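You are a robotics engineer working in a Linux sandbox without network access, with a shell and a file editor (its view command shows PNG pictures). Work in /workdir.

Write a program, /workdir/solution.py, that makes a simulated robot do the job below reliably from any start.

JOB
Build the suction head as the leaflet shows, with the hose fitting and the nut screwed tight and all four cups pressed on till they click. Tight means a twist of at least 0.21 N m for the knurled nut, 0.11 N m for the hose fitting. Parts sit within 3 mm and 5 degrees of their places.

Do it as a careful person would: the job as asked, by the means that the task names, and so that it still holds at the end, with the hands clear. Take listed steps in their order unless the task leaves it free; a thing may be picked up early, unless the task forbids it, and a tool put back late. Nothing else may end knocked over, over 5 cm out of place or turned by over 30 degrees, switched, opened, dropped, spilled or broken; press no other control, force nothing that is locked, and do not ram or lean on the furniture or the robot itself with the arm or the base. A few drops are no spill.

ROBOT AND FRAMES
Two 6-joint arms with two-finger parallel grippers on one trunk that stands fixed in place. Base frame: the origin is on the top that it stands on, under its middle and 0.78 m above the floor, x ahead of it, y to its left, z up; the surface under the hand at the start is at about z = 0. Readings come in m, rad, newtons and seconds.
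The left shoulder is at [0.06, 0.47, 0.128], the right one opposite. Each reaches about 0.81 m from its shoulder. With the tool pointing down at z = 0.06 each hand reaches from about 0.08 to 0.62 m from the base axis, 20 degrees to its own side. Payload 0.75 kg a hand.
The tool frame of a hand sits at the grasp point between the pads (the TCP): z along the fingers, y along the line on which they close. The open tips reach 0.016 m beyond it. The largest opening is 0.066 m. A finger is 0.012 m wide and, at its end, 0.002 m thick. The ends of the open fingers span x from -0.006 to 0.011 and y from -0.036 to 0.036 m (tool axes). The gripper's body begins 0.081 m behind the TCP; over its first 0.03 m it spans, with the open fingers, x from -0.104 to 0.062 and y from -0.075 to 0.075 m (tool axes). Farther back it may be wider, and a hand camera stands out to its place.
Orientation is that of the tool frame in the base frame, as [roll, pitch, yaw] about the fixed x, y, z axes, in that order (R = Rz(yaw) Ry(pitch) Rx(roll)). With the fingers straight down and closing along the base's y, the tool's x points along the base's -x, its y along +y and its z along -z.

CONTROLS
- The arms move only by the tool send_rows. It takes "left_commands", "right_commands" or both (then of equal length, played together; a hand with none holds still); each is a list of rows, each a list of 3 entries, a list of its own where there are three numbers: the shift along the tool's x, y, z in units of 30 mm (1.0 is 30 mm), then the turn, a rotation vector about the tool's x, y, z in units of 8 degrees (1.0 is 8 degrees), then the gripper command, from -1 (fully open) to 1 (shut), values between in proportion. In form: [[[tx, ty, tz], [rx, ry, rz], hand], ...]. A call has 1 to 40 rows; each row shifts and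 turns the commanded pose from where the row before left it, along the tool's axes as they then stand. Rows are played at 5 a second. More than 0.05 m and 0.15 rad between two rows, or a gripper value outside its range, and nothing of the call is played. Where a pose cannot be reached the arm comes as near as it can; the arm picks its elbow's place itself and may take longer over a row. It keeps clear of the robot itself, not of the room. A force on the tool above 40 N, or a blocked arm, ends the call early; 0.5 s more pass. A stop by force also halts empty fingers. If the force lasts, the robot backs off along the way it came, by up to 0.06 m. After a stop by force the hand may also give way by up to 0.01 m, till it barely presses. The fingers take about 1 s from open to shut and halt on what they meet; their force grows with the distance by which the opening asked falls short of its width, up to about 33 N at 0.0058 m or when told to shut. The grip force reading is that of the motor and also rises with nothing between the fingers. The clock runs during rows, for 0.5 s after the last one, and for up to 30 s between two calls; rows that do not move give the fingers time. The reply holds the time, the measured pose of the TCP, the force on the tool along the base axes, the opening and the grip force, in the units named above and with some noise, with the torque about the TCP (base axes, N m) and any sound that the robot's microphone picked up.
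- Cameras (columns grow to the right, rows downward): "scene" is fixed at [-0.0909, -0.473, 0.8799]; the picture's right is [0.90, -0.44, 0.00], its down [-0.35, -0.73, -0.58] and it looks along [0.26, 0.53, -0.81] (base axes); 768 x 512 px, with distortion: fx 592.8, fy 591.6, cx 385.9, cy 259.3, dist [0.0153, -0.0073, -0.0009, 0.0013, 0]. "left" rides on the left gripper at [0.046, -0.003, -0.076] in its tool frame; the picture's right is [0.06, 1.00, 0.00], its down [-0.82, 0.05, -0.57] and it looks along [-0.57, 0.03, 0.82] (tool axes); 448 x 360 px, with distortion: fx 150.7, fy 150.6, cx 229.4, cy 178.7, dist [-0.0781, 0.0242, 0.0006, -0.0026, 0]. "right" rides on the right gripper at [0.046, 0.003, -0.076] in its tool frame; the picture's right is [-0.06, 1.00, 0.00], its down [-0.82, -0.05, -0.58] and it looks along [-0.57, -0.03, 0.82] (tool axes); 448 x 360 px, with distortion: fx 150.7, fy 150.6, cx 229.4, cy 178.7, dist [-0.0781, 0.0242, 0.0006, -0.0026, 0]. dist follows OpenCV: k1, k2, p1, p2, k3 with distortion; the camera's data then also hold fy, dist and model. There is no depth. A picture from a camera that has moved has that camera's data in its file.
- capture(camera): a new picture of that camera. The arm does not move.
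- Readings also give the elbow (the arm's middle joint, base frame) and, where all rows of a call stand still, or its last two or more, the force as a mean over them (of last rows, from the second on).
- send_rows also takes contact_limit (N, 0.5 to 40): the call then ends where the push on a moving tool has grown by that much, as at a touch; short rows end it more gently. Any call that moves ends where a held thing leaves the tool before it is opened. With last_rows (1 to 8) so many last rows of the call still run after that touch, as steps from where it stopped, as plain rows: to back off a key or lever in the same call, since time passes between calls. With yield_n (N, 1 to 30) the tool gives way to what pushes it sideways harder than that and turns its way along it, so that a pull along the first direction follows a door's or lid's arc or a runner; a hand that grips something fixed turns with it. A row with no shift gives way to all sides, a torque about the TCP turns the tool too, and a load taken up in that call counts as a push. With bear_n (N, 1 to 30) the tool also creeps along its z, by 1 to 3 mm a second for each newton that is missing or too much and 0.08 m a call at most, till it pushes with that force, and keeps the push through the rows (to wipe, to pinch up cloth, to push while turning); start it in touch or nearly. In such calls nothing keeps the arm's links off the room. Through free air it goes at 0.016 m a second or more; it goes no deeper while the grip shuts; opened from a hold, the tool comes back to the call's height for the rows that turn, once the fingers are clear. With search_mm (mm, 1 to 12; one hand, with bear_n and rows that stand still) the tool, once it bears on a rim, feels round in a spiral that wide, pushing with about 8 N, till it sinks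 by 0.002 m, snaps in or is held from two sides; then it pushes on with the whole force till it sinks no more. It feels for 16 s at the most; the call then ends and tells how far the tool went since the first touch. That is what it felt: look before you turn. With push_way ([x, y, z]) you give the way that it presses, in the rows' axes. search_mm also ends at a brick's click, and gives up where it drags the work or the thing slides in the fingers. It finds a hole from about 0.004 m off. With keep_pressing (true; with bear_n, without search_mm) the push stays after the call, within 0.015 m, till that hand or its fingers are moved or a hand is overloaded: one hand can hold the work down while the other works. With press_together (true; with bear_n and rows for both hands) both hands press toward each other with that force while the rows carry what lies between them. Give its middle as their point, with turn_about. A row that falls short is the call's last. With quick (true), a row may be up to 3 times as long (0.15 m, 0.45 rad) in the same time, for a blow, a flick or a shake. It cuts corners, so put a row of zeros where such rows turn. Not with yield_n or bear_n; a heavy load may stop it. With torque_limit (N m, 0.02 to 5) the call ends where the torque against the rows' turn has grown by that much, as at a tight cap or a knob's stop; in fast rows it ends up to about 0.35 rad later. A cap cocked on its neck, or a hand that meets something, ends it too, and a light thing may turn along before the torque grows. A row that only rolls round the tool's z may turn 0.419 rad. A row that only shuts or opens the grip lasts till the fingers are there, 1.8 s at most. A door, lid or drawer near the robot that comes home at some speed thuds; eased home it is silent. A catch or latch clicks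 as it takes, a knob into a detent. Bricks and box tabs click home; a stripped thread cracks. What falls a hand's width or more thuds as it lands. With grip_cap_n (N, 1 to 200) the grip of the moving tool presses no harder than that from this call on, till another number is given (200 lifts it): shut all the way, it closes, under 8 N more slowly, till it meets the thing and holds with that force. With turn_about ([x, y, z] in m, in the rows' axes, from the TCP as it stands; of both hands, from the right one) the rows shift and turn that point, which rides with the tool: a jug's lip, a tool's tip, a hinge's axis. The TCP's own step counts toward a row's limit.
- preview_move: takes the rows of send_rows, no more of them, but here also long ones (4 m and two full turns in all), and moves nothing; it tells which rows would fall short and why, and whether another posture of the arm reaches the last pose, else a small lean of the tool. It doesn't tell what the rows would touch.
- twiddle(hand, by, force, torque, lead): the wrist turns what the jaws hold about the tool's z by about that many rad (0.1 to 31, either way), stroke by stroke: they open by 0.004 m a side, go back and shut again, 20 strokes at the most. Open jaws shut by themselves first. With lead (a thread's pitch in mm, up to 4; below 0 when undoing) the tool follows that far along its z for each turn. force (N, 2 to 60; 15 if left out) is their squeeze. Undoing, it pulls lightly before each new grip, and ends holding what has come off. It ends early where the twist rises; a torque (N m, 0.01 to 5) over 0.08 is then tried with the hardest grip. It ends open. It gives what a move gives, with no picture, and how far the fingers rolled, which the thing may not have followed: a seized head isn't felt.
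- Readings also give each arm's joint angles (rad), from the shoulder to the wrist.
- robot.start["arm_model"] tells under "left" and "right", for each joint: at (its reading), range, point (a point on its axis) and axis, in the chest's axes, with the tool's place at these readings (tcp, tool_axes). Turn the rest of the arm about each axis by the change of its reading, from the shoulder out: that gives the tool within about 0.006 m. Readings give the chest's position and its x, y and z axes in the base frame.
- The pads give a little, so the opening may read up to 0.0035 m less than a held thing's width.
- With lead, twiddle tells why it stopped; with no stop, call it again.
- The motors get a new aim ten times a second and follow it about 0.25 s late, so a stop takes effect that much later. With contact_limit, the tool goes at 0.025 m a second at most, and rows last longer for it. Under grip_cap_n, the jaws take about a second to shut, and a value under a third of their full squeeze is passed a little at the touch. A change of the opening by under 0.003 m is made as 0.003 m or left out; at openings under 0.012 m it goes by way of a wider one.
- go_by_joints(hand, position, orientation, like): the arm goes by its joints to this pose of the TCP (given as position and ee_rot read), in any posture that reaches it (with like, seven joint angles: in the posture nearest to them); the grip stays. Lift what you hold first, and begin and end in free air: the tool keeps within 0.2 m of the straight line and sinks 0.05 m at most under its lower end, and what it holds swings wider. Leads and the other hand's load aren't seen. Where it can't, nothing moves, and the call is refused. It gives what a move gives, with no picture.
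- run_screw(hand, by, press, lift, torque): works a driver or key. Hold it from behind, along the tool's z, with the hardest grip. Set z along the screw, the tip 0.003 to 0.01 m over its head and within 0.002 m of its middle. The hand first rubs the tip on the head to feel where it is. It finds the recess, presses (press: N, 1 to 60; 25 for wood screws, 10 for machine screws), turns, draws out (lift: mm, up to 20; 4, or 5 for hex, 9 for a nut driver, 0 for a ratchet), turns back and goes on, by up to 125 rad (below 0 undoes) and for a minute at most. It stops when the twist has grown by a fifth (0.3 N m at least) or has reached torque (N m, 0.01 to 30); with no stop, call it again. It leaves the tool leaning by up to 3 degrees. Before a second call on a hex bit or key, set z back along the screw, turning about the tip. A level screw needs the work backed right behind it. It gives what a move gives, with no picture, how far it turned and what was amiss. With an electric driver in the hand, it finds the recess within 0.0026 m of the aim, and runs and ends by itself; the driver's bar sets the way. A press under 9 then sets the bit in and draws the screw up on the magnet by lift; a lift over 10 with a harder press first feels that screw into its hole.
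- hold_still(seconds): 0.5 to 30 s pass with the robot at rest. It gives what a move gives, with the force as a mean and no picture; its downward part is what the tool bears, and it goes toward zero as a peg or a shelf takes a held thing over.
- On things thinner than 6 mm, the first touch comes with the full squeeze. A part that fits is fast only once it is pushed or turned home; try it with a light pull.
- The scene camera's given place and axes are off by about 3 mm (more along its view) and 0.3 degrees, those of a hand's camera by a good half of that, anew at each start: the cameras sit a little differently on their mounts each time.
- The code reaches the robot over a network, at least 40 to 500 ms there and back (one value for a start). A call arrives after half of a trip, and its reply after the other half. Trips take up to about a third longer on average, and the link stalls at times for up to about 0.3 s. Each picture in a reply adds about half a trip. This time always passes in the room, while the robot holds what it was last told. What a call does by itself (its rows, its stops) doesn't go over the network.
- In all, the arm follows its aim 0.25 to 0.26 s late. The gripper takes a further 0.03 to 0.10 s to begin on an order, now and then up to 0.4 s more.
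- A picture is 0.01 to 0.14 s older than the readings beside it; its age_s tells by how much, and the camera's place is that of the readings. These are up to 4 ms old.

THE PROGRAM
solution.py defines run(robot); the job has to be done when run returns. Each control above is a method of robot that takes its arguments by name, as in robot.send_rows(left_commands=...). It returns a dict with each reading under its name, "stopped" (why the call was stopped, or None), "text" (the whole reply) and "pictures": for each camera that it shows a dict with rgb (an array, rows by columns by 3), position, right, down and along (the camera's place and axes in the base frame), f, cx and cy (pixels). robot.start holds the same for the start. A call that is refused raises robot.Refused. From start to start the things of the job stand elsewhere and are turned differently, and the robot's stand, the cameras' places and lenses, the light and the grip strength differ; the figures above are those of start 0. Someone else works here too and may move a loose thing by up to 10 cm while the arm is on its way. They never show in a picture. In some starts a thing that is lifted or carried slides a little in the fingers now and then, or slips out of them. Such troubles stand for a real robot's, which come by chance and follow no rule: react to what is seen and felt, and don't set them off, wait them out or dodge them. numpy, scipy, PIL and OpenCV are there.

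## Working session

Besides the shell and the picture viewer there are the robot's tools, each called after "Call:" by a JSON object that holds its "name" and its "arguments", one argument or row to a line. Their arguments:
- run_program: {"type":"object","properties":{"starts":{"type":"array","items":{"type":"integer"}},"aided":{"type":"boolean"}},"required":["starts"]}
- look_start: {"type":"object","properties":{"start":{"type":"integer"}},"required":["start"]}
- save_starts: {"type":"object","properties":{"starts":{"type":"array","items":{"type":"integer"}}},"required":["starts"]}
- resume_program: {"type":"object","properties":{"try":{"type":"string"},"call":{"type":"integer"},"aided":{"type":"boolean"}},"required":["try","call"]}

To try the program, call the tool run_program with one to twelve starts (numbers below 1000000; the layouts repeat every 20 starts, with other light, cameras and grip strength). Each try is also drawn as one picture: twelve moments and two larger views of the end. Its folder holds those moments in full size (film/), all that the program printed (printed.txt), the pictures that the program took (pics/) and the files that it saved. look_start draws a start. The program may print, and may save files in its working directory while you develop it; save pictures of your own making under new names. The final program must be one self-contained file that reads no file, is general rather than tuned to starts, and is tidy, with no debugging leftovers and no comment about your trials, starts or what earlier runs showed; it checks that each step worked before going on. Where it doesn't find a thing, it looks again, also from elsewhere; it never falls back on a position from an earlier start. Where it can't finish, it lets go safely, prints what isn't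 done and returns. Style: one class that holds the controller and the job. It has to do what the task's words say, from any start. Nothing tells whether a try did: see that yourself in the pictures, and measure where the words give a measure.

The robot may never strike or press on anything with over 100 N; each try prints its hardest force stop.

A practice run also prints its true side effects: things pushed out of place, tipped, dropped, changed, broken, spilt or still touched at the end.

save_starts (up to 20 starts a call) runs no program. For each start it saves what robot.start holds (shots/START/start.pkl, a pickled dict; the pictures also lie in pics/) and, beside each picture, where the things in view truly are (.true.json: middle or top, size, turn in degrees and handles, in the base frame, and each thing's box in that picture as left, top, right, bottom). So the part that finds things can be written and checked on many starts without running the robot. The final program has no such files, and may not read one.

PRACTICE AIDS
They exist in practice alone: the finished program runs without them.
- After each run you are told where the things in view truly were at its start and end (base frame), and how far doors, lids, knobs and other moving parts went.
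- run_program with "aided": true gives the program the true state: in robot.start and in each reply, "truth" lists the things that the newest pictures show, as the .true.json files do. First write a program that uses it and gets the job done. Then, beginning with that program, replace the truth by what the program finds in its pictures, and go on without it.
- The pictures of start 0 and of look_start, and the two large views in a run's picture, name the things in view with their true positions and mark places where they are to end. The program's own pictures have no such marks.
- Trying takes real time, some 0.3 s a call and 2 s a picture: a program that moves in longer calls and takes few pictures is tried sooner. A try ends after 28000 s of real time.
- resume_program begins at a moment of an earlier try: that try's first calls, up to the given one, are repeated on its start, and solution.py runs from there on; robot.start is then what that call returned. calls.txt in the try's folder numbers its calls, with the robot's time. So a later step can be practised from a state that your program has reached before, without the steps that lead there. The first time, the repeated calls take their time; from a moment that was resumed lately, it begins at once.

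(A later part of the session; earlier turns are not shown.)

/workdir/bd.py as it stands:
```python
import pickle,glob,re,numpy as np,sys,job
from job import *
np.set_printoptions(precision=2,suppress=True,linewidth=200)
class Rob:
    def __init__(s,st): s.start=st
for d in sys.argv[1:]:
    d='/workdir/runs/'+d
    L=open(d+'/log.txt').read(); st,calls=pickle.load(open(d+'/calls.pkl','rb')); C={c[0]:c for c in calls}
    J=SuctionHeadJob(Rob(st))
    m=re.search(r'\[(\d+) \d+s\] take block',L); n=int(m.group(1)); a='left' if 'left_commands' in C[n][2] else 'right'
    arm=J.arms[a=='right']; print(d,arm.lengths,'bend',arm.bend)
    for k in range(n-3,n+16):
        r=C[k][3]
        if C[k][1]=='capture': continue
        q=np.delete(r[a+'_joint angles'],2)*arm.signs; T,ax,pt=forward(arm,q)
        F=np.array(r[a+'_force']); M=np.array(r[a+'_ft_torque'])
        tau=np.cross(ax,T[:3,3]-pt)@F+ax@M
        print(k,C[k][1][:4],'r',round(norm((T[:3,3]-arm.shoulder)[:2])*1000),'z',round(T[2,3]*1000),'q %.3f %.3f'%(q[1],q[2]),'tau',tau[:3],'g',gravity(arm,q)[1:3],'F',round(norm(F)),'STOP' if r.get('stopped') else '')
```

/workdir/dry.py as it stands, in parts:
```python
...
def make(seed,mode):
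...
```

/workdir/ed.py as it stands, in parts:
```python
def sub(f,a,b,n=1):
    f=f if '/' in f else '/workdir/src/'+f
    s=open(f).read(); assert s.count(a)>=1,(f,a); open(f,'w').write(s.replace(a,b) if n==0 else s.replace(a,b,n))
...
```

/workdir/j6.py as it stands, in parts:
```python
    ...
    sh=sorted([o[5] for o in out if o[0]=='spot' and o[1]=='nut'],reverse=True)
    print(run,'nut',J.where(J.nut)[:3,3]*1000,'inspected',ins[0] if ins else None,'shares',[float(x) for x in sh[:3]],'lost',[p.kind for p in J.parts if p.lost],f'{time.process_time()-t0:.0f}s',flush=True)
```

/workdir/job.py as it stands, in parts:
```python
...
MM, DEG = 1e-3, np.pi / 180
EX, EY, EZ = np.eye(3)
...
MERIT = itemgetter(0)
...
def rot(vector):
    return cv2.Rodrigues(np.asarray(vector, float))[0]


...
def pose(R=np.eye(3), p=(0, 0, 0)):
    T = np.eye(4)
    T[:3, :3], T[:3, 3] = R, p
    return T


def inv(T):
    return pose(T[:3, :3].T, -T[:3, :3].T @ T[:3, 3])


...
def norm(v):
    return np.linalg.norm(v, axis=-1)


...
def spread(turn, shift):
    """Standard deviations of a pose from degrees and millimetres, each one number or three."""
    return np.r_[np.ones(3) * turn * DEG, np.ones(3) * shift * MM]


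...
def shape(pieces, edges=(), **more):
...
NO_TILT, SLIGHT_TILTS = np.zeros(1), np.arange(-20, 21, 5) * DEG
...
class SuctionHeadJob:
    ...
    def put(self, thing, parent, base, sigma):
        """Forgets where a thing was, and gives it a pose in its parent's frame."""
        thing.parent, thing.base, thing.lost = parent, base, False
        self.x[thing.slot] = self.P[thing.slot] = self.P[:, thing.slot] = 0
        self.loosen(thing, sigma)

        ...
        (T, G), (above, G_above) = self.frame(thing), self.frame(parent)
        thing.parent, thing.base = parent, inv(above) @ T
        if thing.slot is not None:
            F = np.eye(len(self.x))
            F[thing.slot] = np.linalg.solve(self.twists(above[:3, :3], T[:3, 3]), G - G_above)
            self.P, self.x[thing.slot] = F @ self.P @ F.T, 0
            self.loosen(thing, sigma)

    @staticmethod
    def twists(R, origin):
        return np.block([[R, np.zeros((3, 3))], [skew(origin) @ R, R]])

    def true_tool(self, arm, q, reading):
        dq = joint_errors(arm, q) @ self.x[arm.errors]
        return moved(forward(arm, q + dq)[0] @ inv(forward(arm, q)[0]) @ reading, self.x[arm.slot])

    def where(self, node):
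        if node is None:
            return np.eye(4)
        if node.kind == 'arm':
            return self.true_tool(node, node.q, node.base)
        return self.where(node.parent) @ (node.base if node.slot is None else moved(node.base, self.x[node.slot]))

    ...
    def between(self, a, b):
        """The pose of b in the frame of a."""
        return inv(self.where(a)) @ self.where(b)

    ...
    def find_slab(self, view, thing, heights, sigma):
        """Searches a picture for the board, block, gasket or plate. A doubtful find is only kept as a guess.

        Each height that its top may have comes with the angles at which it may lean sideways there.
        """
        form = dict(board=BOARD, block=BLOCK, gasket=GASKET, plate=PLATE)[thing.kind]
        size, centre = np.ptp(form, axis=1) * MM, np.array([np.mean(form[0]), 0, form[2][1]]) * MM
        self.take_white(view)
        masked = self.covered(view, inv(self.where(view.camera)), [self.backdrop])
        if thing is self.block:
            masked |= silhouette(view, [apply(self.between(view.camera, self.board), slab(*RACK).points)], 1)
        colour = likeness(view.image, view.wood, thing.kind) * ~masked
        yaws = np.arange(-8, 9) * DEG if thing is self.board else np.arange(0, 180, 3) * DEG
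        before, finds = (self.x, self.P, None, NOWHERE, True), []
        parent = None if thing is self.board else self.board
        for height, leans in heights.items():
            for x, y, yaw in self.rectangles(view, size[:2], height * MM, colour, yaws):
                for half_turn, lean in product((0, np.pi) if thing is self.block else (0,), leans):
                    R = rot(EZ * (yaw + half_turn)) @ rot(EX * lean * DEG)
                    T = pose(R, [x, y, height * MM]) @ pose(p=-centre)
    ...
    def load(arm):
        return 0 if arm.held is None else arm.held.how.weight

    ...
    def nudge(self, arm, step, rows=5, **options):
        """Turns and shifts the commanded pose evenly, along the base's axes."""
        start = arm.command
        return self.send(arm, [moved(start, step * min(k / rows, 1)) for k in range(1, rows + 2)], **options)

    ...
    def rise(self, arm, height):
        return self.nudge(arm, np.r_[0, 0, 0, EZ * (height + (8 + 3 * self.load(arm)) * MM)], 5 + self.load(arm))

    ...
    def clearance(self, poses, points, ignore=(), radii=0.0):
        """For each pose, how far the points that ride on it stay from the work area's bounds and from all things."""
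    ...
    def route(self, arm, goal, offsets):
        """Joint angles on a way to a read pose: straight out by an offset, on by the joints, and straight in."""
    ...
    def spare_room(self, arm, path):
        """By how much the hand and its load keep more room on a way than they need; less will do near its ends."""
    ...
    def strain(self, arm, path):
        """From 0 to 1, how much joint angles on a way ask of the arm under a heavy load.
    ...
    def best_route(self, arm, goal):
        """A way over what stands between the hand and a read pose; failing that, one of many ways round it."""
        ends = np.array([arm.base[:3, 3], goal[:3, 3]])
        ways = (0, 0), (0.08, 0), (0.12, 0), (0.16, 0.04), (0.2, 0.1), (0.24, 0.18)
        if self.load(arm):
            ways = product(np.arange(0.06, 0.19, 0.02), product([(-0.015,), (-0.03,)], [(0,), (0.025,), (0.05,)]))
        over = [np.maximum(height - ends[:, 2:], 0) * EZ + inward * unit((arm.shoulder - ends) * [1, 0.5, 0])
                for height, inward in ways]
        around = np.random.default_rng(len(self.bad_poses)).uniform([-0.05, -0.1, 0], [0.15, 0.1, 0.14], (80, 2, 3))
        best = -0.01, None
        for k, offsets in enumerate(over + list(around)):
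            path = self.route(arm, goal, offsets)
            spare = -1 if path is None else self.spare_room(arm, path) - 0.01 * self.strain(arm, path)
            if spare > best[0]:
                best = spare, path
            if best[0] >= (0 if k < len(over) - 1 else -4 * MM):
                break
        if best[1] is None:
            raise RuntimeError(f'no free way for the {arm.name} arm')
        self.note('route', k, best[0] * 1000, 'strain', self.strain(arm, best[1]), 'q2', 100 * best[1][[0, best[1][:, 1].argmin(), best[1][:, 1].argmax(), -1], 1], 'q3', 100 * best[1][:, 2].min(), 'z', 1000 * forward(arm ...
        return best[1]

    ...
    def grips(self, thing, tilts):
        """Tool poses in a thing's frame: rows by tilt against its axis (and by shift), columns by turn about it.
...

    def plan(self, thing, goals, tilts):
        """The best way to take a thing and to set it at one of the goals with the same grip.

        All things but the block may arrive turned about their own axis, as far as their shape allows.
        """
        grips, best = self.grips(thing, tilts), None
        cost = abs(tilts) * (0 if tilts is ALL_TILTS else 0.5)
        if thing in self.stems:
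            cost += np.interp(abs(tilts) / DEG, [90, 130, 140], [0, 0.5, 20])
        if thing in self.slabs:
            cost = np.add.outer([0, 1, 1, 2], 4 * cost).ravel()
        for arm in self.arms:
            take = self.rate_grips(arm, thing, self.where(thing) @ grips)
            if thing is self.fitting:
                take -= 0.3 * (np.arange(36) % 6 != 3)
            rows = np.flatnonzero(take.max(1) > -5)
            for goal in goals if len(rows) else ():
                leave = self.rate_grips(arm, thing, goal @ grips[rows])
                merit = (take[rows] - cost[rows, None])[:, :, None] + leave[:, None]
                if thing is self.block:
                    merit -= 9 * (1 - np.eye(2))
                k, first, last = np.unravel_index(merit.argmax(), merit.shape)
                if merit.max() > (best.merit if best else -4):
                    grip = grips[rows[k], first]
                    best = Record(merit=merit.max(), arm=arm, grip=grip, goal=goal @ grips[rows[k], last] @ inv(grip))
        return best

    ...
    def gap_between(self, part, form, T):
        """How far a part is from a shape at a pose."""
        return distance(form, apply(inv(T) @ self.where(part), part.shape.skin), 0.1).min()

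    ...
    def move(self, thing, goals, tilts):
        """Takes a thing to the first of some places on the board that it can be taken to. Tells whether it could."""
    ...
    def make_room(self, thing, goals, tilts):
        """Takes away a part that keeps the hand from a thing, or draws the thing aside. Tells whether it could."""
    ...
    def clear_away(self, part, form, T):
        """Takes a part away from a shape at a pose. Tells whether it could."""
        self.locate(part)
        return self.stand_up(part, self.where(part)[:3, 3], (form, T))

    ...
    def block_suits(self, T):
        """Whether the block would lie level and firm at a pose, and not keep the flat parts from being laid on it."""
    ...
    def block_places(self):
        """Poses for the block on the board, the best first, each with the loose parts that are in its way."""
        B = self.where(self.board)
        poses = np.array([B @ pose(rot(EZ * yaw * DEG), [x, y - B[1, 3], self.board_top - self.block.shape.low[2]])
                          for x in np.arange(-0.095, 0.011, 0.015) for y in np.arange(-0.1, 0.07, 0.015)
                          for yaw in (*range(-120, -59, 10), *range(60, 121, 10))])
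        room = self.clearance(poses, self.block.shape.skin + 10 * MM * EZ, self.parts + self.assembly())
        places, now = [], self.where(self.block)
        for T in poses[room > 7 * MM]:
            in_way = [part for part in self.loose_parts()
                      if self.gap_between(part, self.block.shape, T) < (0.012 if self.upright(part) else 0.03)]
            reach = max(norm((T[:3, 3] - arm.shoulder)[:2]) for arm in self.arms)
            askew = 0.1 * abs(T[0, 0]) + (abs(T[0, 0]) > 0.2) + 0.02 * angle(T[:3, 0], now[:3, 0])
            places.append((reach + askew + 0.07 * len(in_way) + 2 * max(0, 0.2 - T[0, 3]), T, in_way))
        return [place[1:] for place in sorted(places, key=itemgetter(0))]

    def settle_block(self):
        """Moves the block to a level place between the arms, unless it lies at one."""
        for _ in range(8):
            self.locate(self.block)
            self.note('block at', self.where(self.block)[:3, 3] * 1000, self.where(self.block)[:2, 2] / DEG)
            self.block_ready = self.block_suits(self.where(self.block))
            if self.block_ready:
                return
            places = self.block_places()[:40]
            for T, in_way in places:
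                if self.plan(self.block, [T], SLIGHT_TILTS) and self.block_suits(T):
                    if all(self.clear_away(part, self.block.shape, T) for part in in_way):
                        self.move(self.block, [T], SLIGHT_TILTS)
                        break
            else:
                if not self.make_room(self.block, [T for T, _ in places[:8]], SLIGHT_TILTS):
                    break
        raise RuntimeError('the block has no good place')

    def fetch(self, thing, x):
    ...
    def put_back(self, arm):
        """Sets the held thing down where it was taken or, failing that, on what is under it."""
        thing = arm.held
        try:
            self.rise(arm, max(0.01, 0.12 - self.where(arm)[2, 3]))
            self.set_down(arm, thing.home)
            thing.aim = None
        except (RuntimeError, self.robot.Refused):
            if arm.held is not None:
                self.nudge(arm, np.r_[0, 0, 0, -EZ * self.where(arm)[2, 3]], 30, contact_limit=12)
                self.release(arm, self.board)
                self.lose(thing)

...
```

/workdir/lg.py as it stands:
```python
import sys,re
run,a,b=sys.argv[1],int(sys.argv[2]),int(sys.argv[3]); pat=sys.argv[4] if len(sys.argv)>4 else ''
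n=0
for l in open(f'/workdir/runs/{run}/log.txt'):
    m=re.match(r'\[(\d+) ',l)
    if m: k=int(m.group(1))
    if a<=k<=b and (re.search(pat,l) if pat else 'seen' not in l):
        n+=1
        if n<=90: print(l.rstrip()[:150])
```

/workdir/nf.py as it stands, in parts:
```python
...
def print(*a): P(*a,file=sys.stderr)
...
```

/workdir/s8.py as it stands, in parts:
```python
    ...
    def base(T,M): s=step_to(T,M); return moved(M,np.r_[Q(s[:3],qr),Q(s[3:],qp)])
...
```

Call:
{"name": "run_program", "arguments": {
  "starts": [225,229,249,169,174,205,227,209],
  "aided": false
}}

```text
start 225: the program ran to its end; ended at 140 s after 66 calls; force stops 0; side effects: none; picture: runs/049_start225/film.png
truly, at the start (base frame, m): manifold block middle [0.217, -0.044, 0.035], turned 19.0 degrees; fibre gasket middle [0.41, 0.044, 0.016], turned -90.0 degrees; clamp plate middle [0.411, -0.206, 0.018], turned -90.0 degrees; cup stem middle [0.224, 0.159, 0.034], turned 96.0 degrees; cup stem middle [0.222, 0.059, 0.034], turned -114.0 degrees; cup stem middle [0.431, 0.18, 0.034], turned -67.0 degrees; cup stem middle [0.357, 0.207, 0.034], turned 146.0 degrees; bellows cup middle [0.354, -0.293, 0.019], turned 135.0 degrees; bellows cup middle [0.3, -0.223, 0.019], turned 150.0 degrees; bellows cup middle [0.399, -0.367, 0.019], turned 12.0 degrees; bellows cup middle [0.233, -0.228, 0.019], turned 10.0 degrees; knurled nut middle [0.324, 0.125, 0.016], turned 33.0 degrees; hose fitting middle [0.447, -0.395, 0.017], turned -86.0 degrees; suction kit board middle [0.335, -0.082, 0.012], turned -90.0 degrees; suction head leaflet middle [0.575, 0.125, 0.133], turned -90.0 degrees; letter m middle [0.561, -0.138, 0.03], turned -98.0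 degrees
truly, at the end (base frame, m): manifold block middle [0.316, -0.026, 0.037], turned -89.0 degrees; fibre gasket middle [0.41, 0.043, 0.016], turned -90.0 degrees; clamp plate middle [0.411, -0.207, 0.018], turned -90.0 degrees; cup stem middle [0.222, 0.059, 0.034], turned -114.0 degrees; cup stem middle [0.432, 0.18, 0.034], turned -67.0 degrees; cup stem middle [0.357, 0.207, 0.034], turned 146.0 degrees; bellows cup middle [0.354, -0.293, 0.019], turned 135.0 degrees; bellows cup middle [0.3, -0.223, 0.019], turned 150.0 degrees; bellows cup middle [0.399, -0.367, 0.019], turned 12.0 degrees; bellows cup middle [0.233, -0.228, 0.019], turned 10.0 degrees; hose fitting middle [0.447, -0.395, 0.017], turned -77.0 degrees; letter a middle [0.64, -0.414, 0.072], turned -11.0 degrees; letter w middle [0.659, -0.484, 0.072], turned -101.0 degrees; letter r middle [0.641, -0.354, 0.072], turned -101.0 degrees
The suction head is built.

start 229: the program ran to its end; ended at 167 s after 65 calls; force stops 0; side effects: none; picture: runs/049_start229/film.png
truly, at the start (base frame, m): manifold block middle [0.212, -0.016, 0.035], turned 162.0 degrees; fibre gasket middle [0.417, 0.107, 0.016], turned -90.0 degrees; clamp plate middle [0.417, -0.143, 0.018], turned -90.0 degrees; cup stem middle [0.34, 0.135, 0.034], turned 163.0 degrees; cup stem middle [0.171, 0.261, 0.008], turned 46.0 degrees; cup stem middle [0.42, 0.31, 0.034], turned -47.0 degrees; cup stem middle [0.23, -0.145, 0.034], turned 171.0 degrees; bellows cup middle [0.296, -0.165, 0.019], turned -174.0 degrees; bellows cup middle [0.466, -0.334, 0.019], turned 91.0 degrees; bellows cup middle [0.26, -0.326, 0.019], turned 35.0 degrees; bellows cup middle [0.315, -0.239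, 0.019], turned -71.0 degrees; knurled nut middle [0.413, 0.242, 0.016], turned -35.0 degrees; hose fitting middle [0.363, -0.149, 0.017], turned 43.0 degrees; suction kit board middle [0.342, -0.018, 0.012], turned -90.0 degrees; letter r middle [0.641, -0.304, 0.072], turned -101.0 degrees; letter a middle [0.64, -0.364, 0.072], turned -11.0 degrees
truly, at the end (base frame, m): manifold block middle [0.304, -0.007, 0.037], turned -100.0 degrees; fibre gasket middle [0.417, 0.107, 0.016], turned -90.0 degrees; clamp plate middle [0.417, -0.143, 0.018], turned -90.0 degrees; cup stem middle [0.34, 0.135, 0.034], turned 163.0 degrees; cup stem middle [0.171, 0.261, 0.008], turned 46.0 degrees; cup stem middle [0.42, 0.31, 0.034], turned -47.0 degrees; cup stem middle [0.23, -0.145, 0.034], turned 171.0 degrees; bellows cup middle [0.296, -0.165, 0.019], turned -175.0 degrees; bellows cup middle [0.466, -0.334, 0.019], turned 91.0 degrees; bellows cup middle [0.26, -0.326, 0.019], turned 34.0 degrees; bellows cup middle [0.315, -0.239, 0.019], turned -72.0 degrees; knurled nut middle [0.413, 0.242, 0.016], turned -35.0 degrees; hose fitting middle [0.363, -0.149, 0.017], turned 37.0 degrees; letter a middle [0.64, -0.364, 0.072], turned -11.0 degrees; letter w middle [0.659, -0.434, 0.072], turned -101.0 degrees; letter r middle [0.641, -0.304, 0.072], turned -101.0 degrees
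The suction head is built.

start 249: the program ran to its end; ended at 141 s after 65 calls; force stops 0; side effects: none; picture: runs/049_start249/film.png
truly, at the start (base frame, m): manifold block middle [0.212, -0.016, 0.035], turned 162.0 degrees; fibre gasket middle [0.417, 0.107, 0.016], turned -90.0 degrees; clamp plate middle [0.417, -0.143, 0.018], turned -90.0 degrees; cup stem middle [0.34, 0.135, 0.034], turned 163.0 degrees; cup stem middle [0.171, 0.261, 0.008], turned 46.0 degrees; cup stem middle [0.42, 0.31, 0.034], turned -47.0 degrees; cup stem middle [0.23, -0.145, 0.034], turned 171.0 degrees; bellows cup middle [0.296, -0.165, 0.019], turned -174.0 degrees; bellows cup middle [0.466, -0.334, 0.019], turned 91.0 degrees; bellows cup middle [0.26, -0.326, 0.019], turned 35.0 degrees; bellows cup middle [0.315, -0.239, 0.019], turned -71.0 degrees; knurled nut middle [0.413, 0.242, 0.016], turned -35.0 degrees; hose fitting middle [0.363, -0.149, 0.017], turned 43.0 degrees; suction kit board middle [0.342, -0.018, 0.012], turned -90.0 degrees; letter m middle [0.561, -0.088, 0.03], turned -98.0 degrees; letter r middle [0.641, -0.304, 0.072], turned -101.0 degrees
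truly, at the end (base frame, m): manifold block middle [0.303, -0.01, 0.037], turned -100.0 degrees; fibre gasket middle [0.417, 0.107, 0.016], turned -90.0 degrees; clamp plate middle [0.417, -0.143, 0.018], turned -90.0 degrees; cup stem middle [0.34, 0.135, 0.034], turned 163.0 degrees; cup stem middle [0.171, 0.261, 0.008], turned 46.0 degrees; cup stem middle [0.42, 0.31, 0.034], turned -47.0 degrees; cup stem middle [0.23, -0.145, 0.034], turned 171.0 degrees; bellows cup middle [0.296, -0.165, 0.019], turned -175.0 degrees; bellows cup middle [0.466, -0.334, 0.019], turned 91.0 degrees; bellows cup middle [0.26, -0.326, 0.019], turned 34.0 degrees; bellows cup middle [0.315, -0.239, 0.019], turned -72.0 degrees; knurled nut middle [0.413, 0.242, 0.016], turned -35.0 degrees; hose fitting middle [0.363, -0.149, 0.017], turned 37.0 degrees; letter a middle [0.64, -0.364, 0.072], turned -11.0 degrees; letter w middle [0.659, -0.434, 0.072], turned -101.0 degrees; letter r middle [0.641, -0.304, 0.072], turned -101.0 degrees
The suction head is built.

start 169: the program ran to its end; ended at 138 s after 65 calls; force stops 0; side effects: none; picture: runs/049_start169/film.png
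truly, at the start (base frame, m): manifold block middle [0.212, -0.016, 0.035], turned 162.0 degrees; fibre gasket middle [0.417, 0.107, 0.016], turned -90.0 degrees; clamp plate middle [0.417, -0.143, 0.018], turned -90.0 degrees; cup stem middle [0.34, 0.135, 0.034], turned 163.0 degrees; cup stem middle [0.171, 0.261, 0.008], turned 46.0 degrees; cup stem middle [0.42, 0.31, 0.034], turned -47.0 degrees; cup stem middle [0.23, -0.145, 0.034], turned 171.0 degrees; bellows cup middle [0.296, -0.165, 0.019], turned -174.0 degrees; bellows cup middle [0.466, -0.334, 0.019], turned 91.0 degrees; bellows cup middle [0.26, -0.326, 0.019], turned 35.0 degrees; bellows cup middle [0.315, -0.239, 0.019], turned -71.0 degrees; knurled nut middle [0.413, 0.242, 0.016], turned -35.0 degrees; hose fitting middle [0.363, -0.149, 0.017], turned 43.0 degrees; suction kit board middle [0.342, -0.018, 0.012], turned -90.0 degrees; suction head leaflet middle [0.575, 0.175, 0.133], turned -90.0 degrees; letter m middle [0.561, -0.088, 0.03], turned -98.0 degrees
truly, at the end (base frame, m): manifold block middle [0.303, -0.009, 0.037], turned -100.0 degrees; fibre gasket middle [0.417, 0.107, 0.016], turned -90.0 degrees; clamp plate middle [0.417, -0.143, 0.018], turned -90.0 degrees; cup stem middle [0.34, 0.135, 0.034], turned 163.0 degrees; cup stem middle [0.171, 0.261, 0.008], turned 46.0 degrees; cup stem middle [0.42, 0.31, 0.034], turned -47.0 degrees; cup stem middle [0.23, -0.145, 0.034], turned 171.0 degrees; bellows cup middle [0.296, -0.165, 0.019], turned -175.0 degrees; bellows cup middle [0.466, -0.334, 0.019], turned 91.0 degrees; bellows cup middle [0.26, -0.326, 0.019], turned 34.0 degrees; bellows cup middle [0.315, -0.239, 0.019], turned -72.0 degrees; knurled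 nut middle [0.413, 0.242, 0.016], turned -35.0 degrees; hose fitting middle [0.363, -0.149, 0.017], turned 37.0 degrees; letter a middle [0.64, -0.364, 0.072], turned -11.0 degrees; letter w middle [0.659, -0.434, 0.072], turned -101.0 degrees
The suction head is built.

start 174: the program ran to its end; ended at 273 s after 162 calls; force stops 0; side effects: none; picture: runs/049_start174/film.png
truly, at the start (base frame, m): manifold block middle [0.192, -0.04, 0.035], turned -170.0 degrees; fibre gasket middle [0.356, 0.061, 0.016], turned -90.0 degrees; clamp plate middle [0.357, -0.189, 0.018], turned -90.0 degrees; cup stem middle [0.226, 0.306, 0.008], turned 17.0 degrees; cup stem middle [0.173, -0.146, 0.034], turned -95.0 degrees; cup stem middle [0.364, 0.236, 0.034], turned 116.0 degrees; cup stem middle [0.298, 0.14, 0.034], turned 95.0 degrees; bellows cup middle [0.227, -0.384, 0.019], turned -20.0 degrees; bellows cup middle [0.239, -0.205, 0.019], turned -72.0 degrees; bellows cup middle [0.206, -0.303, 0.019], turned -136.0 degrees; bellows cup middle [0.431, -0.258, 0.012], turned 80.0 degrees; knurled nut middle [0.258, 0.095, 0.016], turned 56.0 degrees; hose fitting middle [0.369, -0.361, 0.017], turned -138.0 degrees; suction head leaflet middle [0.525, 0.125, 0.133], turned -90.0 degrees; letter m middle [0.511, -0.138, 0.03], turned -98.0 degrees; suction kit board middle [0.282, -0.064, 0.012], turned -90.0 degrees
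truly, at the end (base frame, m): manifold block middle [0.262, -0.054, 0.037], turned -90.0 degrees; fibre gasket middle [0.356, 0.061, 0.016], turned -90.0 degrees; clamp plate middle [0.357, -0.189, 0.018], turned -90.0 degrees; cup stem middle [0.226, 0.306, 0.008], turned 17.0 degrees; cup stem middle [0.173, -0.146, 0.034], turned -95.0 degrees; cup stem middle [0.364, 0.236, 0.034], turned 116.0 degrees; cup stem middle [0.298, 0.14, 0.034], turned 95.0 degrees; bellows cup middle [0.227, -0.384, 0.019], turned -20.0 degrees; bellows cup middle [0.239, -0.205, 0.019], turned -72.0 degrees; bellows cup middle [0.206, -0.303, 0.019], turned -136.0 degrees; bellows cup middle [0.431, -0.258, 0.012], turned 80.0 degrees; knurled nut middle [0.258, 0.095, 0.016], turned 56.0 degrees; hose fitting middle [0.369, -0.361, 0.017], turned -133.0 degrees; letter a middle [0.59, -0.414, 0.072], turned -11.0 degrees; letter w middle [0.609, -0.484, 0.072], turned -101.0 degrees; letter r middle [0.591, -0.354, 0.072], turned -101.0 degrees
The suction head is built.

start 205: the program ran to its end; ended at 214 s after 98 calls; force stops 6, the hardest at 40 N; side effects: none; picture: runs/049_start205/film.png
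truly, at the start (base frame, m): manifold block middle [0.217, -0.044, 0.035], turned 19.0 degrees; fibre gasket middle [0.41, 0.044, 0.016], turned -90.0 degrees; clamp plate middle [0.411, -0.206, 0.018], turned -90.0 degrees; cup stem middle [0.224, 0.159, 0.034], turned 96.0 degrees; cup stem middle [0.222, 0.059, 0.034], turned -114.0 degrees; cup stem middle [0.431, 0.18, 0.034], turned -67.0 degrees; cup stem middle [0.357, 0.207, 0.034], turned 146.0 degrees; bellows cup middle [0.354, -0.293, 0.019], turned 135.0 degrees; bellows cup middle [0.3, -0.223, 0.019], turned 150.0 degrees; bellows cup middle [0.399, -0.367, 0.019], turned 12.0 degrees; bellows cup middle [0.233, -0.228, 0.019], turned 10.0 degrees; knurled nut middle [0.324, 0.125, 0.016], turned 33.0 degrees; hose fitting middle [0.447, -0.395, 0.017], turned -86.0 degrees; suction kit board middle [0.335, -0.082, 0.012], turned -90.0 degrees; suction head leaflet middle [0.575, 0.125, 0.133], turned -90.0 degrees; letter m middle [0.561, -0.138, 0.03], turned -98.0 degrees
truly, at the end (base frame, m): manifold block middle [0.318, 0.003, 0.037], turned -94.0 degrees; fibre gasket middle [0.409, 0.044, 0.016], turned -90.0 degrees; clamp plate middle [0.411, -0.206, 0.018], turned -90.0 degrees; cup stem middle [0.222, 0.059, 0.034], turned -114.0 degrees; cup stem middle [0.431, 0.18, 0.034], turned -67.0 degrees; cup stem middle [0.358, 0.209, 0.034], turned 144.0 degrees; bellows cup middle [0.354, -0.293, 0.019], turned 135.0 degrees; bellows cup middle [0.299, -0.223, 0.019], turned 150.0 degrees; bellows cup middle [0.399, -0.367, 0.019], turned 12.0 degrees; bellows cup middle [0.233, -0.228, 0.019], turned 10.0 degrees; knurled nut middle [0.349, 0.186, 0.016], turned -16.0 degrees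; hose fitting middle [0.447, -0.395, 0.017], turned -76.0 degrees; letter a middle [0.64, -0.414, 0.072], turned -11.0 degrees; letter w middle [0.659, -0.484, 0.072], turned -101.0 degrees; letter r middle [0.641, -0.354, 0.072], turned -101.0 degrees
The suction head is built.

start 227: the program ran to its end; ended at 205 s after 93 calls; force stops 0; side effects: none; picture: runs/049_start227/film.png
truly, at the start (base frame, m): manifold block middle [0.169, 0.014, 0.035], turned 117.0 degrees; fibre gasket middle [0.367, 0.107, 0.016], turned -90.0 degrees; clamp plate middle [0.367, -0.143, 0.018], turned -90.0 degrees; cup stem middle [0.296, 0.058, 0.034], turned 176.0 degrees; cup stem middle [0.296, -0.106, 0.034], turned -39.0 degrees; cup stem middle [0.373, 0.267, 0.034], turned -41.0 degrees; cup stem middle [0.278, 0.163, 0.034], turned 143.0 degrees; bellows cup middle [0.183, -0.284, 0.019], turned -14.0 degrees; bellows cup middle [0.448, -0.332, 0.012], turned 68.0 degrees; bellows cup middle [0.234, -0.22, 0.019], turned -95.0 degrees; bellows cup middle [0.294, -0.031, 0.019], turned -147.0 degrees; knurled nut middle [0.298, 0.221, 0.016], turned -84.0 degrees; hose fitting middle [0.244, -0.149, 0.017], turned -59.0 degrees; suction head leaflet middle [0.525, 0.175, 0.133], turned -90.0 degrees; suction kit board middle [0.292, -0.018, 0.012], turned -90.0 degrees; letter m middle [0.511, -0.088, 0.03], turned -98.0 degrees
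truly, at the end (base frame, m): manifold block middle [0.212, -0.031, 0.037], turned 90.0 degrees; fibre gasket middle [0.367, 0.107, 0.016], turned -90.0 degrees; clamp plate middle [0.367, -0.143, 0.018], turned -90.0 degrees; cup stem middle [0.296, 0.058, 0.034], turned 176.0 degrees; cup stem middle [0.296, -0.106, 0.034], turned -39.0 degrees; cup stem middle [0.373, 0.267, 0.034], turned -41.0 degrees; cup stem middle [0.278, 0.163, 0.034], turned 143.0 degrees; bellows cup middle [0.183, -0.284, 0.019], turned -14.0 degrees; bellows cup middle [0.448, -0.332, 0.012], turned 68.0 degrees; bellows cup middle [0.234, -0.22, 0.019], turned -95.0 degrees; bellows cup middle [0.281, -0.071, 0.019], turned -142.0 degrees; knurled nut middle [0.298, 0.221, 0.016], turned -84.0 degrees; hose fitting middle [0.321, -0.275, 0.023], turned 21.0 degrees; letter a middle [0.59, -0.364, 0.072], turned -11.0 degrees; letter w middle [0.609, -0.434, 0.072], turned -101.0 degrees; suction head leaflet middle [0.525, 0.175, 0.133], turned -90.0 degrees
The suction head is built.

start 209: the program ran to its end; ended at 136 s after 65 calls; force stops 0; side effects: none; picture: runs/049_start209/film.png
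truly, at the start (base frame, m): manifold block middle [0.212, -0.016, 0.035], turned 162.0 degrees; fibre gasket middle [0.417, 0.107, 0.016], turned -90.0 degrees; clamp plate middle [0.417, -0.143, 0.018], turned -90.0 degrees; cup stem middle [0.34, 0.135, 0.034], turned 163.0 degrees; cup stem middle [0.171, 0.261, 0.008], turned 46.0 degrees; cup stem middle [0.42, 0.31, 0.034], turned -47.0 degrees; cup stem middle [0.23, -0.145, 0.034], turned 171.0 degrees; bellows cup middle [0.296, -0.165, 0.019], turned -175.0 degrees; bellows cup middle [0.466, -0.334, 0.019], turned 91.0 degrees; bellows cup middle [0.26, -0.326, 0.019], turned 34.0 degrees; bellows cup middle [0.315, -0.239, 0.019], turned -72.0 degrees; knurled nut middle [0.413, 0.242, 0.016], turned -35.0 degrees; hose fitting middle [0.363, -0.149, 0.017], turned 43.0 degrees; suction kit board middle [0.342, -0.018, 0.012], turned -90.0 degrees; letter r middle [0.641, -0.304, 0.072], turned -101.0 degrees; letter a middle [0.64, -0.364, 0.072], turned -11.0 degrees
truly, at the end (base frame, m): manifold block middle [0.303, -0.01, 0.037], turned -100.0 degrees; fibre gasket middle [0.417, 0.107, 0.016], turned -90.0 degrees; clamp plate middle [0.417, -0.143, 0.018], turned -90.0 degrees; cup stem middle [0.34, 0.135, 0.034], turned 163.0 degrees; cup stem middle [0.171, 0.261, 0.008], turned 46.0 degrees; cup stem middle [0.42, 0.31, 0.034], turned -47.0 degrees; cup stem middle [0.23, -0.145, 0.034], turned 171.0 degrees; bellows cup middle [0.296, -0.165, 0.019], turned -175.0 degrees; bellows cup middle [0.466, -0.334, 0.019], turned 91.0 degrees; bellows cup middle [0.26, -0.326, 0.019], turned 34.0 degrees; bellows cup middle [0.315, -0.239, 0.019], turned -72.0 degrees; knurled nut middle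 [0.413, 0.242, 0.016], turned -35.0 degrees; hose fitting middle [0.363, -0.149, 0.017], turned 37.0 degrees; letter a middle [0.64, -0.364, 0.072], turned -11.0 degrees; letter w middle [0.659, -0.434, 0.072], turned -101.0 degrees; letter r middle [0.641, -0.304, 0.072], turned -101.0 degrees
The suction head is built.
```

```bash
cd /workdir && for s in 205 174 225 227; do echo == $s; python3 lg.py 049_start$s 1 330 'move|TROUBLE|send_rows|block at|route|drag|take|inspect' | cut -c1-130 | head -30; done; python3 bd.py 049_start205
```

```text
== 205
[33 73s] block at [197.2 -49.   35.5] [-1.4  0.3]
[33 73s] move block left 3.11 0.00011459665254114654 [309.3 -10.3  38. ]
[44 92s] take block gap 0.0558 centred by 0.91
[46 96s] route 121 -7.11 strain 0.69 q2 [73.9 73.9 85.  82.6] q3 52.58 z 140.0
[47 106s]    send_rows stopped in row 40 (left hand): the force on the tool passed its limit at 40 N (the readings are from after 
[48 107s] route 121 -6.91 strain 0.98 q2 [87.4 68.9 87.4 82.4] q3 59.04 z 208.27
[49 108s]    send_rows stopped in row 4 (left hand): the force on the tool passed its limit at 40 N (the readings are from after t
[50 109s] route 121 -6.86 strain 0.99 q2 [87.6 67.1 87.6 82.4] q3 67.32 z 194.37
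[51 111s]    send_rows stopped in row 4 (left hand): the force on the tool passed its limit at 40 N (the readings are from after t
[52 112s] route 121 -6.75 strain 0.98 q2 [88.1 82.1 98.4 82.4] q3 54.19 z 60.0
[53 114s]    send_rows stopped in row 5 (left hand): the force on the tool passed its limit at 40 N (the readings are from after t
[54 115s] route 121 -8.58 strain 1.0 q2 [94.1 40.1 94.1 82.4] q3 71.17 z 148.45
[55 116s]    send_rows stopped in row 4 (left hand): the force on the tool passed its limit at 40 N (the readings are from after t
[55 116s] TROUBLE the left arm was stopped on its way
[57 120s]    send_rows  {'left hand out of reach, approached as far as the arm can': 'row 10 (row 10: the arm is stretched; short 
[59 122s]    send_rows stopped in row 3 (left hand): the force on the tool passed its limit at 40 N (the readings are from after t
[62 125s]    send_rows  {'left hand out of reach, approached as far as the arm can': 'row 3 (row 3: the arm is stretched; short by
[64 127s]    send_rows  {'left hand out of reach, approached as far as the arm can': 'row 1 (row 1: the arm is stretched; short by
[95 202s] block at [312.2  20.1  37.5] [-0.8  0.4]
== 174
[33 72s] block at [202.4 -38.   37. ] [-0.7 -1.3]
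[33 72s] move block right 3.14 0.00011459665254114654 [258. -40.  38.]
[43 88s] take block gap 0.0559 centred by -0.36
[45 92s] route 112 1.91 strain 0.05107188194864001 q2 [39.5 21.  45.  45. ] q3 133.84 z 181.26
[46 96s]    send_rows stopped in row 9 (right hand): the held thing left the tool
[46 96s] TROUBLE the block slipped out of the fingers
[80 141s] block at [222.1 -68.6  36.7] [-0.7 -0. ]
[80 141s] move block left 2.91 0.00011459665254114654 [258.1 -40.   38. ]
[91 162s] take block gap 0.0559 centred by 0.014982897145751108
[93 166s] TROUBLE no free way for the left arm
[96 172s]    send_rows stopped in row 4 (left hand): the force on the tool changed by as much as was asked
[98 174s]    send_rows  {'heard': 'thud'}
[99 175s]    send_rows  {'left hand out of reach, approached as far as the arm can': 'row 2 (row 2: the arm is stretched; short by
[101 177s]    send_rows  {'left hand out of reach, approached as far as the arm can': 'row 1 (row 1: the arm is stretched; short b
[132 220s] block at [220.8 -68.3  36.8] [-0.7 -0.2]
[132 220s] move block right 2.32 0.00011459665254114654 [258. -40.  38.]
[142 235s] take block gap 0.0559 centred by -0.21
[144 238s] route 24 0.88 strain 0.0 q2 [33.1 31.3 45.3 45.3] q3 135.17 z 140.07
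[159 266s] block at [258.1 -40.2  38.2] [-0.2 -0.4]
== 225
[33 72s] block at [196.2 -48.9  35.9] [-1.3  0.3]
[33 72s] move block left 3.12 0.00011459665254114654 [308.2 -10.4  38. ]
[44 92s] take block gap 0.0558 centred by -0.43
[46 95s] route 121 -9.41 strain 0.66 q2 [73.9 73.9 83.1 81.4] q3 56.03 z 140.0
[63 131s] block at [309.2  -8.7  37.2] [-0.  -0.1]
== 227
[33 83s] block at [169.9   3.1  36.5] [-4.3 -0.3]
[38 96s] inspect fitting 186 0.36 [ 229.8 -133.1   17.2] [-0.7 -0.2 -0.5] 91
[38 96s] move fitting right 1.67 45.0 [ 321.3 -268.2    6. ]
[48 116s] take fitting gap 0.0236 centred by 0.87
[50 119s] route 5 -2.84 strain 0.0 q2 [23.  12.9 60.3 60.3] q3 141.83 z 120.0
[61 140s] move block left 3.17 0.00011459665254114654 [207.1 -41.3  38. ]
[72 161s] take block gap 0.0559 centred by -0.41
[74 165s] route 41 -1.47 strain 0.19 q2 [47.4 47.4 66.1 66.1] q3 95.17 z 140.08
[90 198s] block at [206.8 -42.3  37.7] [0. 0.]
/workdir/runs/049_start205 [0.31 0.3  0.2 ] bend 0.19592810887213874
41 send r 548 z 33 q 0.737 1.096 tau [-0.2  -0.65  0.56] g [8.36 3.49] F 4 
42 send r 549 z 31 q 0.740 1.100 tau [-0.09 -2.27 -2.19] g [8.37 3.49] F 6 
43 send r 548 z 31 q 0.740 1.100 tau [-0.24  1.72  3.74] g [8.37 3.49] F 13 
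44 send r 548 z 31 q 0.740 1.098 tau [-0.1   0.32  2.09] g [8.37 3.49] F 8 
46 send r 546 z 69 q 0.738 0.970 tau [-0.05  8.5   4.77] g [8.42 3.54] F 16 
47 send r 566 z 80 q 0.874 0.681 tau [-0.21  6.09  5.18] g [8.95 3.64] F 16 STOP
48 go_b r 563 z 78 q 0.874 0.688 tau [-0.3   8.61  8.13] g [8.95 3.63] F 26 
49 send r 555 z 65 q 0.876 0.730 tau [0.35 2.82 1.32] g [8.92 3.59] F 5 STOP
50 go_b r 555 z 64 q 0.876 0.731 tau [-0.39  3.51  0.74] g [8.92 3.59] F 9 
51 send r 544 z 49 q 0.883 0.771 tau [-0.09  4.14  3.95] g [8.89 3.54] F 12 STOP
52 go_b r 544 z 49 q 0.883 0.773 tau [-0.41  1.31 -1.67] g [8.89 3.54] F 13 
53 send r 559 z 33 q 0.953 0.689 tau [-0.53  4.25  3.43] g [9.09 3.56] F 10 STOP
54 go_b r 557 z 33 q 0.942 0.710 tau [0.4  8.4  8.59] g [9.06 3.56] F 28 
55 send r 549 z 31 q 0.922 0.757 tau [0.19 3.92 6.75] g [8.98 3.53] F 27 STOP
56 hold r 549 z 32 q 0.922 0.756 tau [-0.14  4.19  6.65] g [8.98 3.53] F 26 
57 send r 549 z 116 q 1.004 0.314 tau [0.17 5.56 4.12] g [9.08 3.43] F 18 
58 go_b r 548 z 103 q 1.014 0.342 tau [-0.51  4.77 -0.23] g [9.12 3.45] F 23 
59 send r 546 z 77 q 1.026 0.410 tau [0.3  3.57 2.19] g [9.16 3.47] F 7 STOP
```

```bash
cd /workdir && python3 - <<'E'
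from ed import *
sub('d_move.py','''            ways = product(np.arange(0.06, 0.19, 0.02), product([(-0.015,), (-0.03,)], [(0,), (0.025,), (0.05,)]))
''','''            ways = product(np.arange(0.06, 0.19, 0.02), product([[0], [-0.015], [-0.03]], [[0], [0.025], [0.05]]))
''')
sub('d_move.py','''        best = -0.01, None
        for k, offsets in enumerate(over + list(around)):
            path = self.route(arm, goal, offsets)
            spare = -1 if path is None else self.spare_room(arm, path) - 0.01 * self.strain(arm, path)
            if spare > best[0]:
                best = spare, path
''','''        best = -1, None
        for k, offsets in enumerate(over + list(around)):
            path = self.route(arm, goal, offsets)
            spare = -1 if path is None else self.spare_room(arm, path)
            if spare > -0.01:
                best = max(best, (spare - 0.01 * self.strain(arm, path), path), key=MERIT)
''')
sub('f_plan.py','''                if thing is self.block:
                    merit -= 9 * (1 - np.eye(2))
''','''                if thing is self.block:
                    merit -= 9 * (1 - np.eye(2)) + self.overreach(arm, self.where(thing), goal, grips[rows])[..., None]
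''')
sub('f_plan.py','''    def plan(self, thing, goals, tilts):''','''    @staticmethod
    def overreach(arm, start, goal, grips):
        """The cost of carrying a heavy thing far from the shoulder, and most of all inward from there."""
        first, last = (np.maximum(norm((T @ grips)[..., :2, 3] - arm.shoulder[:2]) - 0.45, 0) for T in (start, goal))
        return 10 * (first + last) + 30 * np.clip(first - last, 0, 0.04)

    def plan(self, thing, goals, tilts):''')
sub('g_job.py','''        """Poses for the block on the board, the best first, each with the loose parts that are in its way."""''','''        """The best poses for the block on the board, each with its cost and with the loose parts in its way."""''')
sub('g_job.py','''        return [place[1:] for place in sorted(places, key=itemgetter(0))]''','''        return sorted(places, key=itemgetter(0))[:40]''')
between('g_job.py','            places = self.block_places()[:40]',"        raise RuntimeError('the block has no good place')",'''            places = self.block_places()
            ways = [(self.plan(self.block, [T], SLIGHT_TILTS), cost, T, in_way) for cost, T, in_way in places]
            rated = [(way.merit - 25 * cost, T, in_way) for way, cost, T, in_way in ways if way]
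            for _, T, in_way in sorted(rated, key=MERIT, reverse=True):
                if self.block_suits(T) and all(self.clear_away(part, self.block.shape, T) for part in in_way):
                    self.move(self.block, [T], SLIGHT_TILTS)
                    break
            else:
                if not self.make_room(self.block, [T for _, T, _ in places[:8]], SLIGHT_TILTS):
                    break
''')
sub('g_job.py','''            self.rise(arm, max(0.01, 0.12 - self.where(arm)[2, 3]))
''','''            if thing is not self.block:
                self.rise(arm, max(0.01, 0.12 - self.where(arm)[2, 3]))
''')
sub('g_job.py','''                self.nudge(arm, np.r_[0, 0, 0, -EZ * self.where(arm)[2, 3]], 30, contact_limit=12)
''','''                self.nudge(arm, np.r_[0, 0, 0, -EZ * self.where(arm)[2, 3]], 30, contact_limit=12 + 4 * self.load(arm))
''')
E
./build.sh; cat > be.py <<'E'
import sys,dry,numpy as np,time
from job import *
from multiprocessing import Pool
def one(seed):
    J=dry.make(seed,0); rng=J.rng; t0=time.process_time()
    if sys.argv[1]=='1':
        B=J.where(J.board)
        for _ in range(500):
            T=pose(rot(EZ*rng.uniform(0,7)),[B[0,3]+rng.uniform(-.135,-.04),B[1,3]+rng.uniform(-.13,.1),.038])@pose(p=-J.block.shape.middle*EX)
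            if J.clearance(T[None],J.block.shape.skin+3*MM*EZ,[J.block])[0]>.002 and all(J.gap_between(p,J.block.shape,T)>.015 for p in J.parts): break
        else: return seed,[]
        J.put(J.block,J.board,inv(B)@T,spread(.1,.1))
    take,sd=J.take,J.set_down; out=[]
    def tk(arm,t,g):
        take(arm,t,g)
        if t is J.block: out.append(f'{arm.name[0]} r {norm((arm.base[:3,3]-arm.shoulder)[:2])*1000:.0f}')
    def st(arm,T):
        t=arm.held; n=len(J.log); sd(arm,T)
        if t is J.block: out.append(f'-> {norm((arm.base[:3,3]-arm.shoulder)[:2])*1000:.0f} at {T[:2,3]*1000} '+' '.join(l for l in J.log[n:] if 'route' in l))
        else: out.append(t.kind)
    J.take,J.set_down=tk,st
    try: J.settle_block()
    except Exception as e: out.append('EXC '+str(e))
    return seed,out and out+[f'{time.process_time()-t0:.0f}s']
for seed,L in Pool(4).imap(one,eval(sys.argv[2])):
    if L: print(seed,' '.join(L))
E
python3 be.py 0 "range(20)"; echo; python3 be.py 1 "range(100,150)"
```

```text
5 r r 452 -> 516 at [316. -10.] route 36 0.6 strain 0.2 q2 [37. 34. 64. 64.] q3 99.8 z 141.8 5s
7 fitting l r 472 -> 521 at [212. -40.] route 0 1.9 strain 0.0 q2 [43. 43. 65. 65.] q3 115.8 z 99.5 5s
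8 r r 296 -> 495 at [272. -10.] route 142 -4.7 strain 0.0 q2 [-13. -13.  56.  56.] q3 133.0 z 107.7 5s
9 r r 479 -> 524 at [307.   5.] route 62 -0.9 strain 0.2 q2 [46. 46. 67. 67.] q3 93.5 z 140.5 6s
12 r r 344 -> 431 at [247. -70.] route 19 0.4 strain 0.0 q2 [ 4.  4. 36. 36.] q3 166.6 z 101.3 3s
13 r r 453 -> 468 at [197. -10.] route 0 1.9 strain 0.0 q2 [37. 37. 47. 47.] q3 147.3 z 99.6 4s
14 r r 451 -> 464 at [262. -40.] route 62 -0.4 strain 0.0 q2 [37. 37. 46. 46.] q3 133.3 z 140.0 6s
18 r r 411 -> 509 at [272.   5.] route 18 2.5 strain 0.0 q2 [24. 24. 61. 61.] q3 115.6 z 103.2 4s
19 r r 373 -> 389 at [ 212. -100.] route 62 -0.6 strain 0.0 q2 [13. -2. 24. 24.] q3 176.2 z 140.4 4s

100 r r 417 -> 476 at [224. -10.] route 62 -0.1 strain 0.0 q2 [29. 23. 45. 45.] q3 124.8 z 180.1 5s
101 r r 480 -> 498 at [277. -10.] route 0 1.9 strain 0.0 q2 [47. 47. 57. 57.] q3 130.6 z 100.3 4s
102 l r 468 -> 505 at [212.   5.] route 62 -1.3 strain 0.0 q2 [42. 42. 60. 60.] q3 118.3 z 100.6 6s
103 l r 496 -> 511 at [227.   5.] route 62 -0.3 strain 0.0 q2 [52. 52. 62. 62.] q3 114.3 z 100.3 6s
104 r r 349 -> 464 at [227. -25.] route 120 -2.9 strain 0.0 q2 [ 6.  6. 46. 46.] q3 147.1 z 185.9 6s
105 r r 441 -> 516 at [316. -10.] route 18 2.5 strain 0.0 q2 [34. 34. 64. 64.] q3 110.9 z 102.0 5s
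106 r r 360 -> 478 at [227. -40.] route 6 1.0 strain 0.0 q2 [ 9.  9. 51. 51.] q3 141.9 z 100.3 3s
107 fitting l r 423 -> 521 at [212. -40.] route 9 0.2 strain 0.0 q2 [28. 28. 65. 65.] q3 112.0 z 100.3 5s
108 r r 334 -> 510 at [272. -25.] route 62 -2.3 strain 0.0 q2 [ 1. -4. 62. 62.] q3 123.4 z 146.0 4s
109 r r 517 -> 526 at [307. -25.] route 62 -2.4 strain 0.3 q2 [60. 59. 67. 67.] q3 91.8 z 140.1 6s
110 l r 484 -> 525 at [227. -10.] route 49 0.1 strain 0.0 q2 [48. 48. 67. 67.] q3 104.5 z 160.0 6s
111 r r 414 -> 478 at [227. -10.] route 142 -11.2 strain 0.3 q2 [25. 19. 51. 51.] q3 105.9 z 199.8 8s
112 r r 382 -> 431 at [247. -70.] route 19 0.4 strain 0.0 q2 [16. 16. 36. 36.] q3 166.6 z 100.4 4s
113 r r 409 -> 468 at [197. -10.] route 10 0.9 strain 0.0 q2 [24. 24. 47. 47.] q3 147.8 z 100.3 4s
114 r r 417 -> 464 at [262. -70.] route 62 -0.4 strain 0.0 q2 [26. 20. 46. 46.] q3 122.1 z 181.0 5s
115 r r 461 -> 486 at [247. -40.] route 0 1.9 strain 0.0 q2 [40. 40. 53. 53.] q3 137.8 z 100.3 4s
116 r r 519 -> 431 at [ 247. -100.] route 142 -8.7 strain 1.0 q2 [62. 19. 62. 36.] q3 97.2 z 145.1 5s
117 l r 488 -> 535 at [212. -55.] route 3 0.9 strain 0.0 q2 [49. 49. 71. 71.] q3 105.7 z 100.3 4s
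118 r r 437 -> 496 at [272. -10.] route 36 2.4 strain 0.0 q2 [32. 29. 56. 56.] q3 114.5 z 141.4 5s
120 l r 390 -> 496 at [224. -10.] route 142 -7.4 strain 0.0 q2 [18. 14. 56. 56.] q3 114.3 z 144.2 7s
121 l r 529 -> 532 at [247. -10.] route 9 0.2 strain 0.0 q2 [66. 66. 70. 70.] q3 101.4 z 100.3 5s
122 l r 487 -> 488 at [242.   5.] route 0 1.0 strain 0.0 q2 [49. 49. 54. 54.] q3 129.4 z 100.3 4s
123 r r 429 -> 478 at [227. -10.] route 62 -0.3 strain 0.0 q2 [30. 30. 50. 50.] q3 134.9 z 100.9 6s
125 r r 437 -> 516 at [316. -40.] route 36 0.7 strain 0.2 q2 [32. 29. 64. 64.] q3 99.8 z 142.6 4s
126 r r 407 -> 478 at [227. -10.] route 9 2.2 strain 0.0 q2 [23. 23. 51. 51.] q3 138.6 z 100.3 4s
127 fitting l r 427 -> 521 at [212. -40.] route 0 1.9 strain 0.0 q2 [29. 29. 65. 65.] q3 115.8 z 100.3 4s
128 r r 361 -> 510 at [272. -25.] route 62 -2.8 strain 0.0 q2 [ 9.  9. 62. 62.] q3 119.2 z 101.4 4s
129 l r 465 -> 541 at [307.   5.] route 62 -2.5 strain 0.3 q2 [42. 42. 74. 74.] q3 77.3 z 142.1 6s
130 l r 456 -> 525 at [227. -10.] route 62 -0.3 strain 0.0 q2 [39. 39. 67. 67.] q3 110.8 z 140.1 6s
131 r r 421 -> 512 at [242. -10.] route 142 -6.3 strain 0.0 q2 [27. 22. 62. 62.] q3 113.7 z 161.8 6s
132 r r 402 -> 431 at [ 247. -100.] route 19 0.4 strain 0.0 q2 [21. 21. 36. 36.] q3 166.6 z 100.3 3s
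133 r r 406 -> 468 at [197. -10.] route 9 2.2 strain 0.0 q2 [23. 23. 47. 47.] q3 144.0 z 100.3 4s
134 l r 486 -> 565 at [262. -40.] route 40 1.5 strain 0.0 q2 [49. 49. 86. 86.] q3 76.9 z 141.0 5s
135 r r 386 -> 486 at [247. -10.] route 10 3.0 strain 0.0 q2 [17. 17. 53. 53.] q3 138.4 z 100.3 3s
136 r r 346 -> 431 at [247. -70.] route 37 1.0 strain 0.0 q2 [ 5. -0. 36. 36.] q3 162.0 z 141.3 3s
137 r r 447 -> 450 at [227. -40.] route 37 0.7 strain 0.0 q2 [35. 25. 42. 42.] q3 142.9 z 140.1 5s
138 l r 485 -> 491 at [272. -10.] route 9 2.2 strain 0.0 q2 [49. 49. 55. 55.] q3 130.6 z 100.3 4s
139 r r 319 -> 389 at [ 212. -100.] route 73 -2.8 strain 0.0 q2 [ -4. -19.  24.  24.] q3 168.8 z 150.4 4s
140 r r 418 -> 511 at [239. -10.] route 62 -3.4 strain 0.0 q2 [26. 21. 62. 62.] q3 114.4 z 162.0 6s
141 r r 424 -> 485 at [247. -10.] route 9 2.2 strain 0.0 q2 [28. 28. 53. 53.] q3 134.4 z 100.3 4s
143 r r 480 -> 492 at [227.   5.] route 62 -1.2 strain 0.0 q2 [47. 47. 55. 55.] q3 126.6 z 100.3 6s
144 r r 392 -> 464 at [227. -55.] route 62 -1.6 strain 0.0 q2 [18. 18. 46. 46.] q3 146.3 z 100.3 4s
145 r r 405 -> 516 at [316. -10.] route 27 0.0 strain 0.1 q2 [23. 20. 64. 64.] q3 105.8 z 124.3 4s
146 r r 367 -> 484 at [242. -10.] route 62 -1.8 strain 0.0 q2 [11. 11. 52. 52.] q3 127.1 z 122.6 4s
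147 fitting r r 461 -> 473 at [212. -40.] route 0 1.9 strain 0.0 q2 [40. 40. 49. 49.] q3 144.2 z 100.3 4s
148 r r 317 -> 510 at [272. -25.] route 111 -3.3 strain 0.0 q2 [ -4. -21.  62.  62.] q3 123.0 z 159.2 4s
149 l r 432 -> 541 at [307.   5.] route 9 0.1 strain 0.0 q2 [31. 31. 74. 74.] q3 96.4 z 100.3 4s
```

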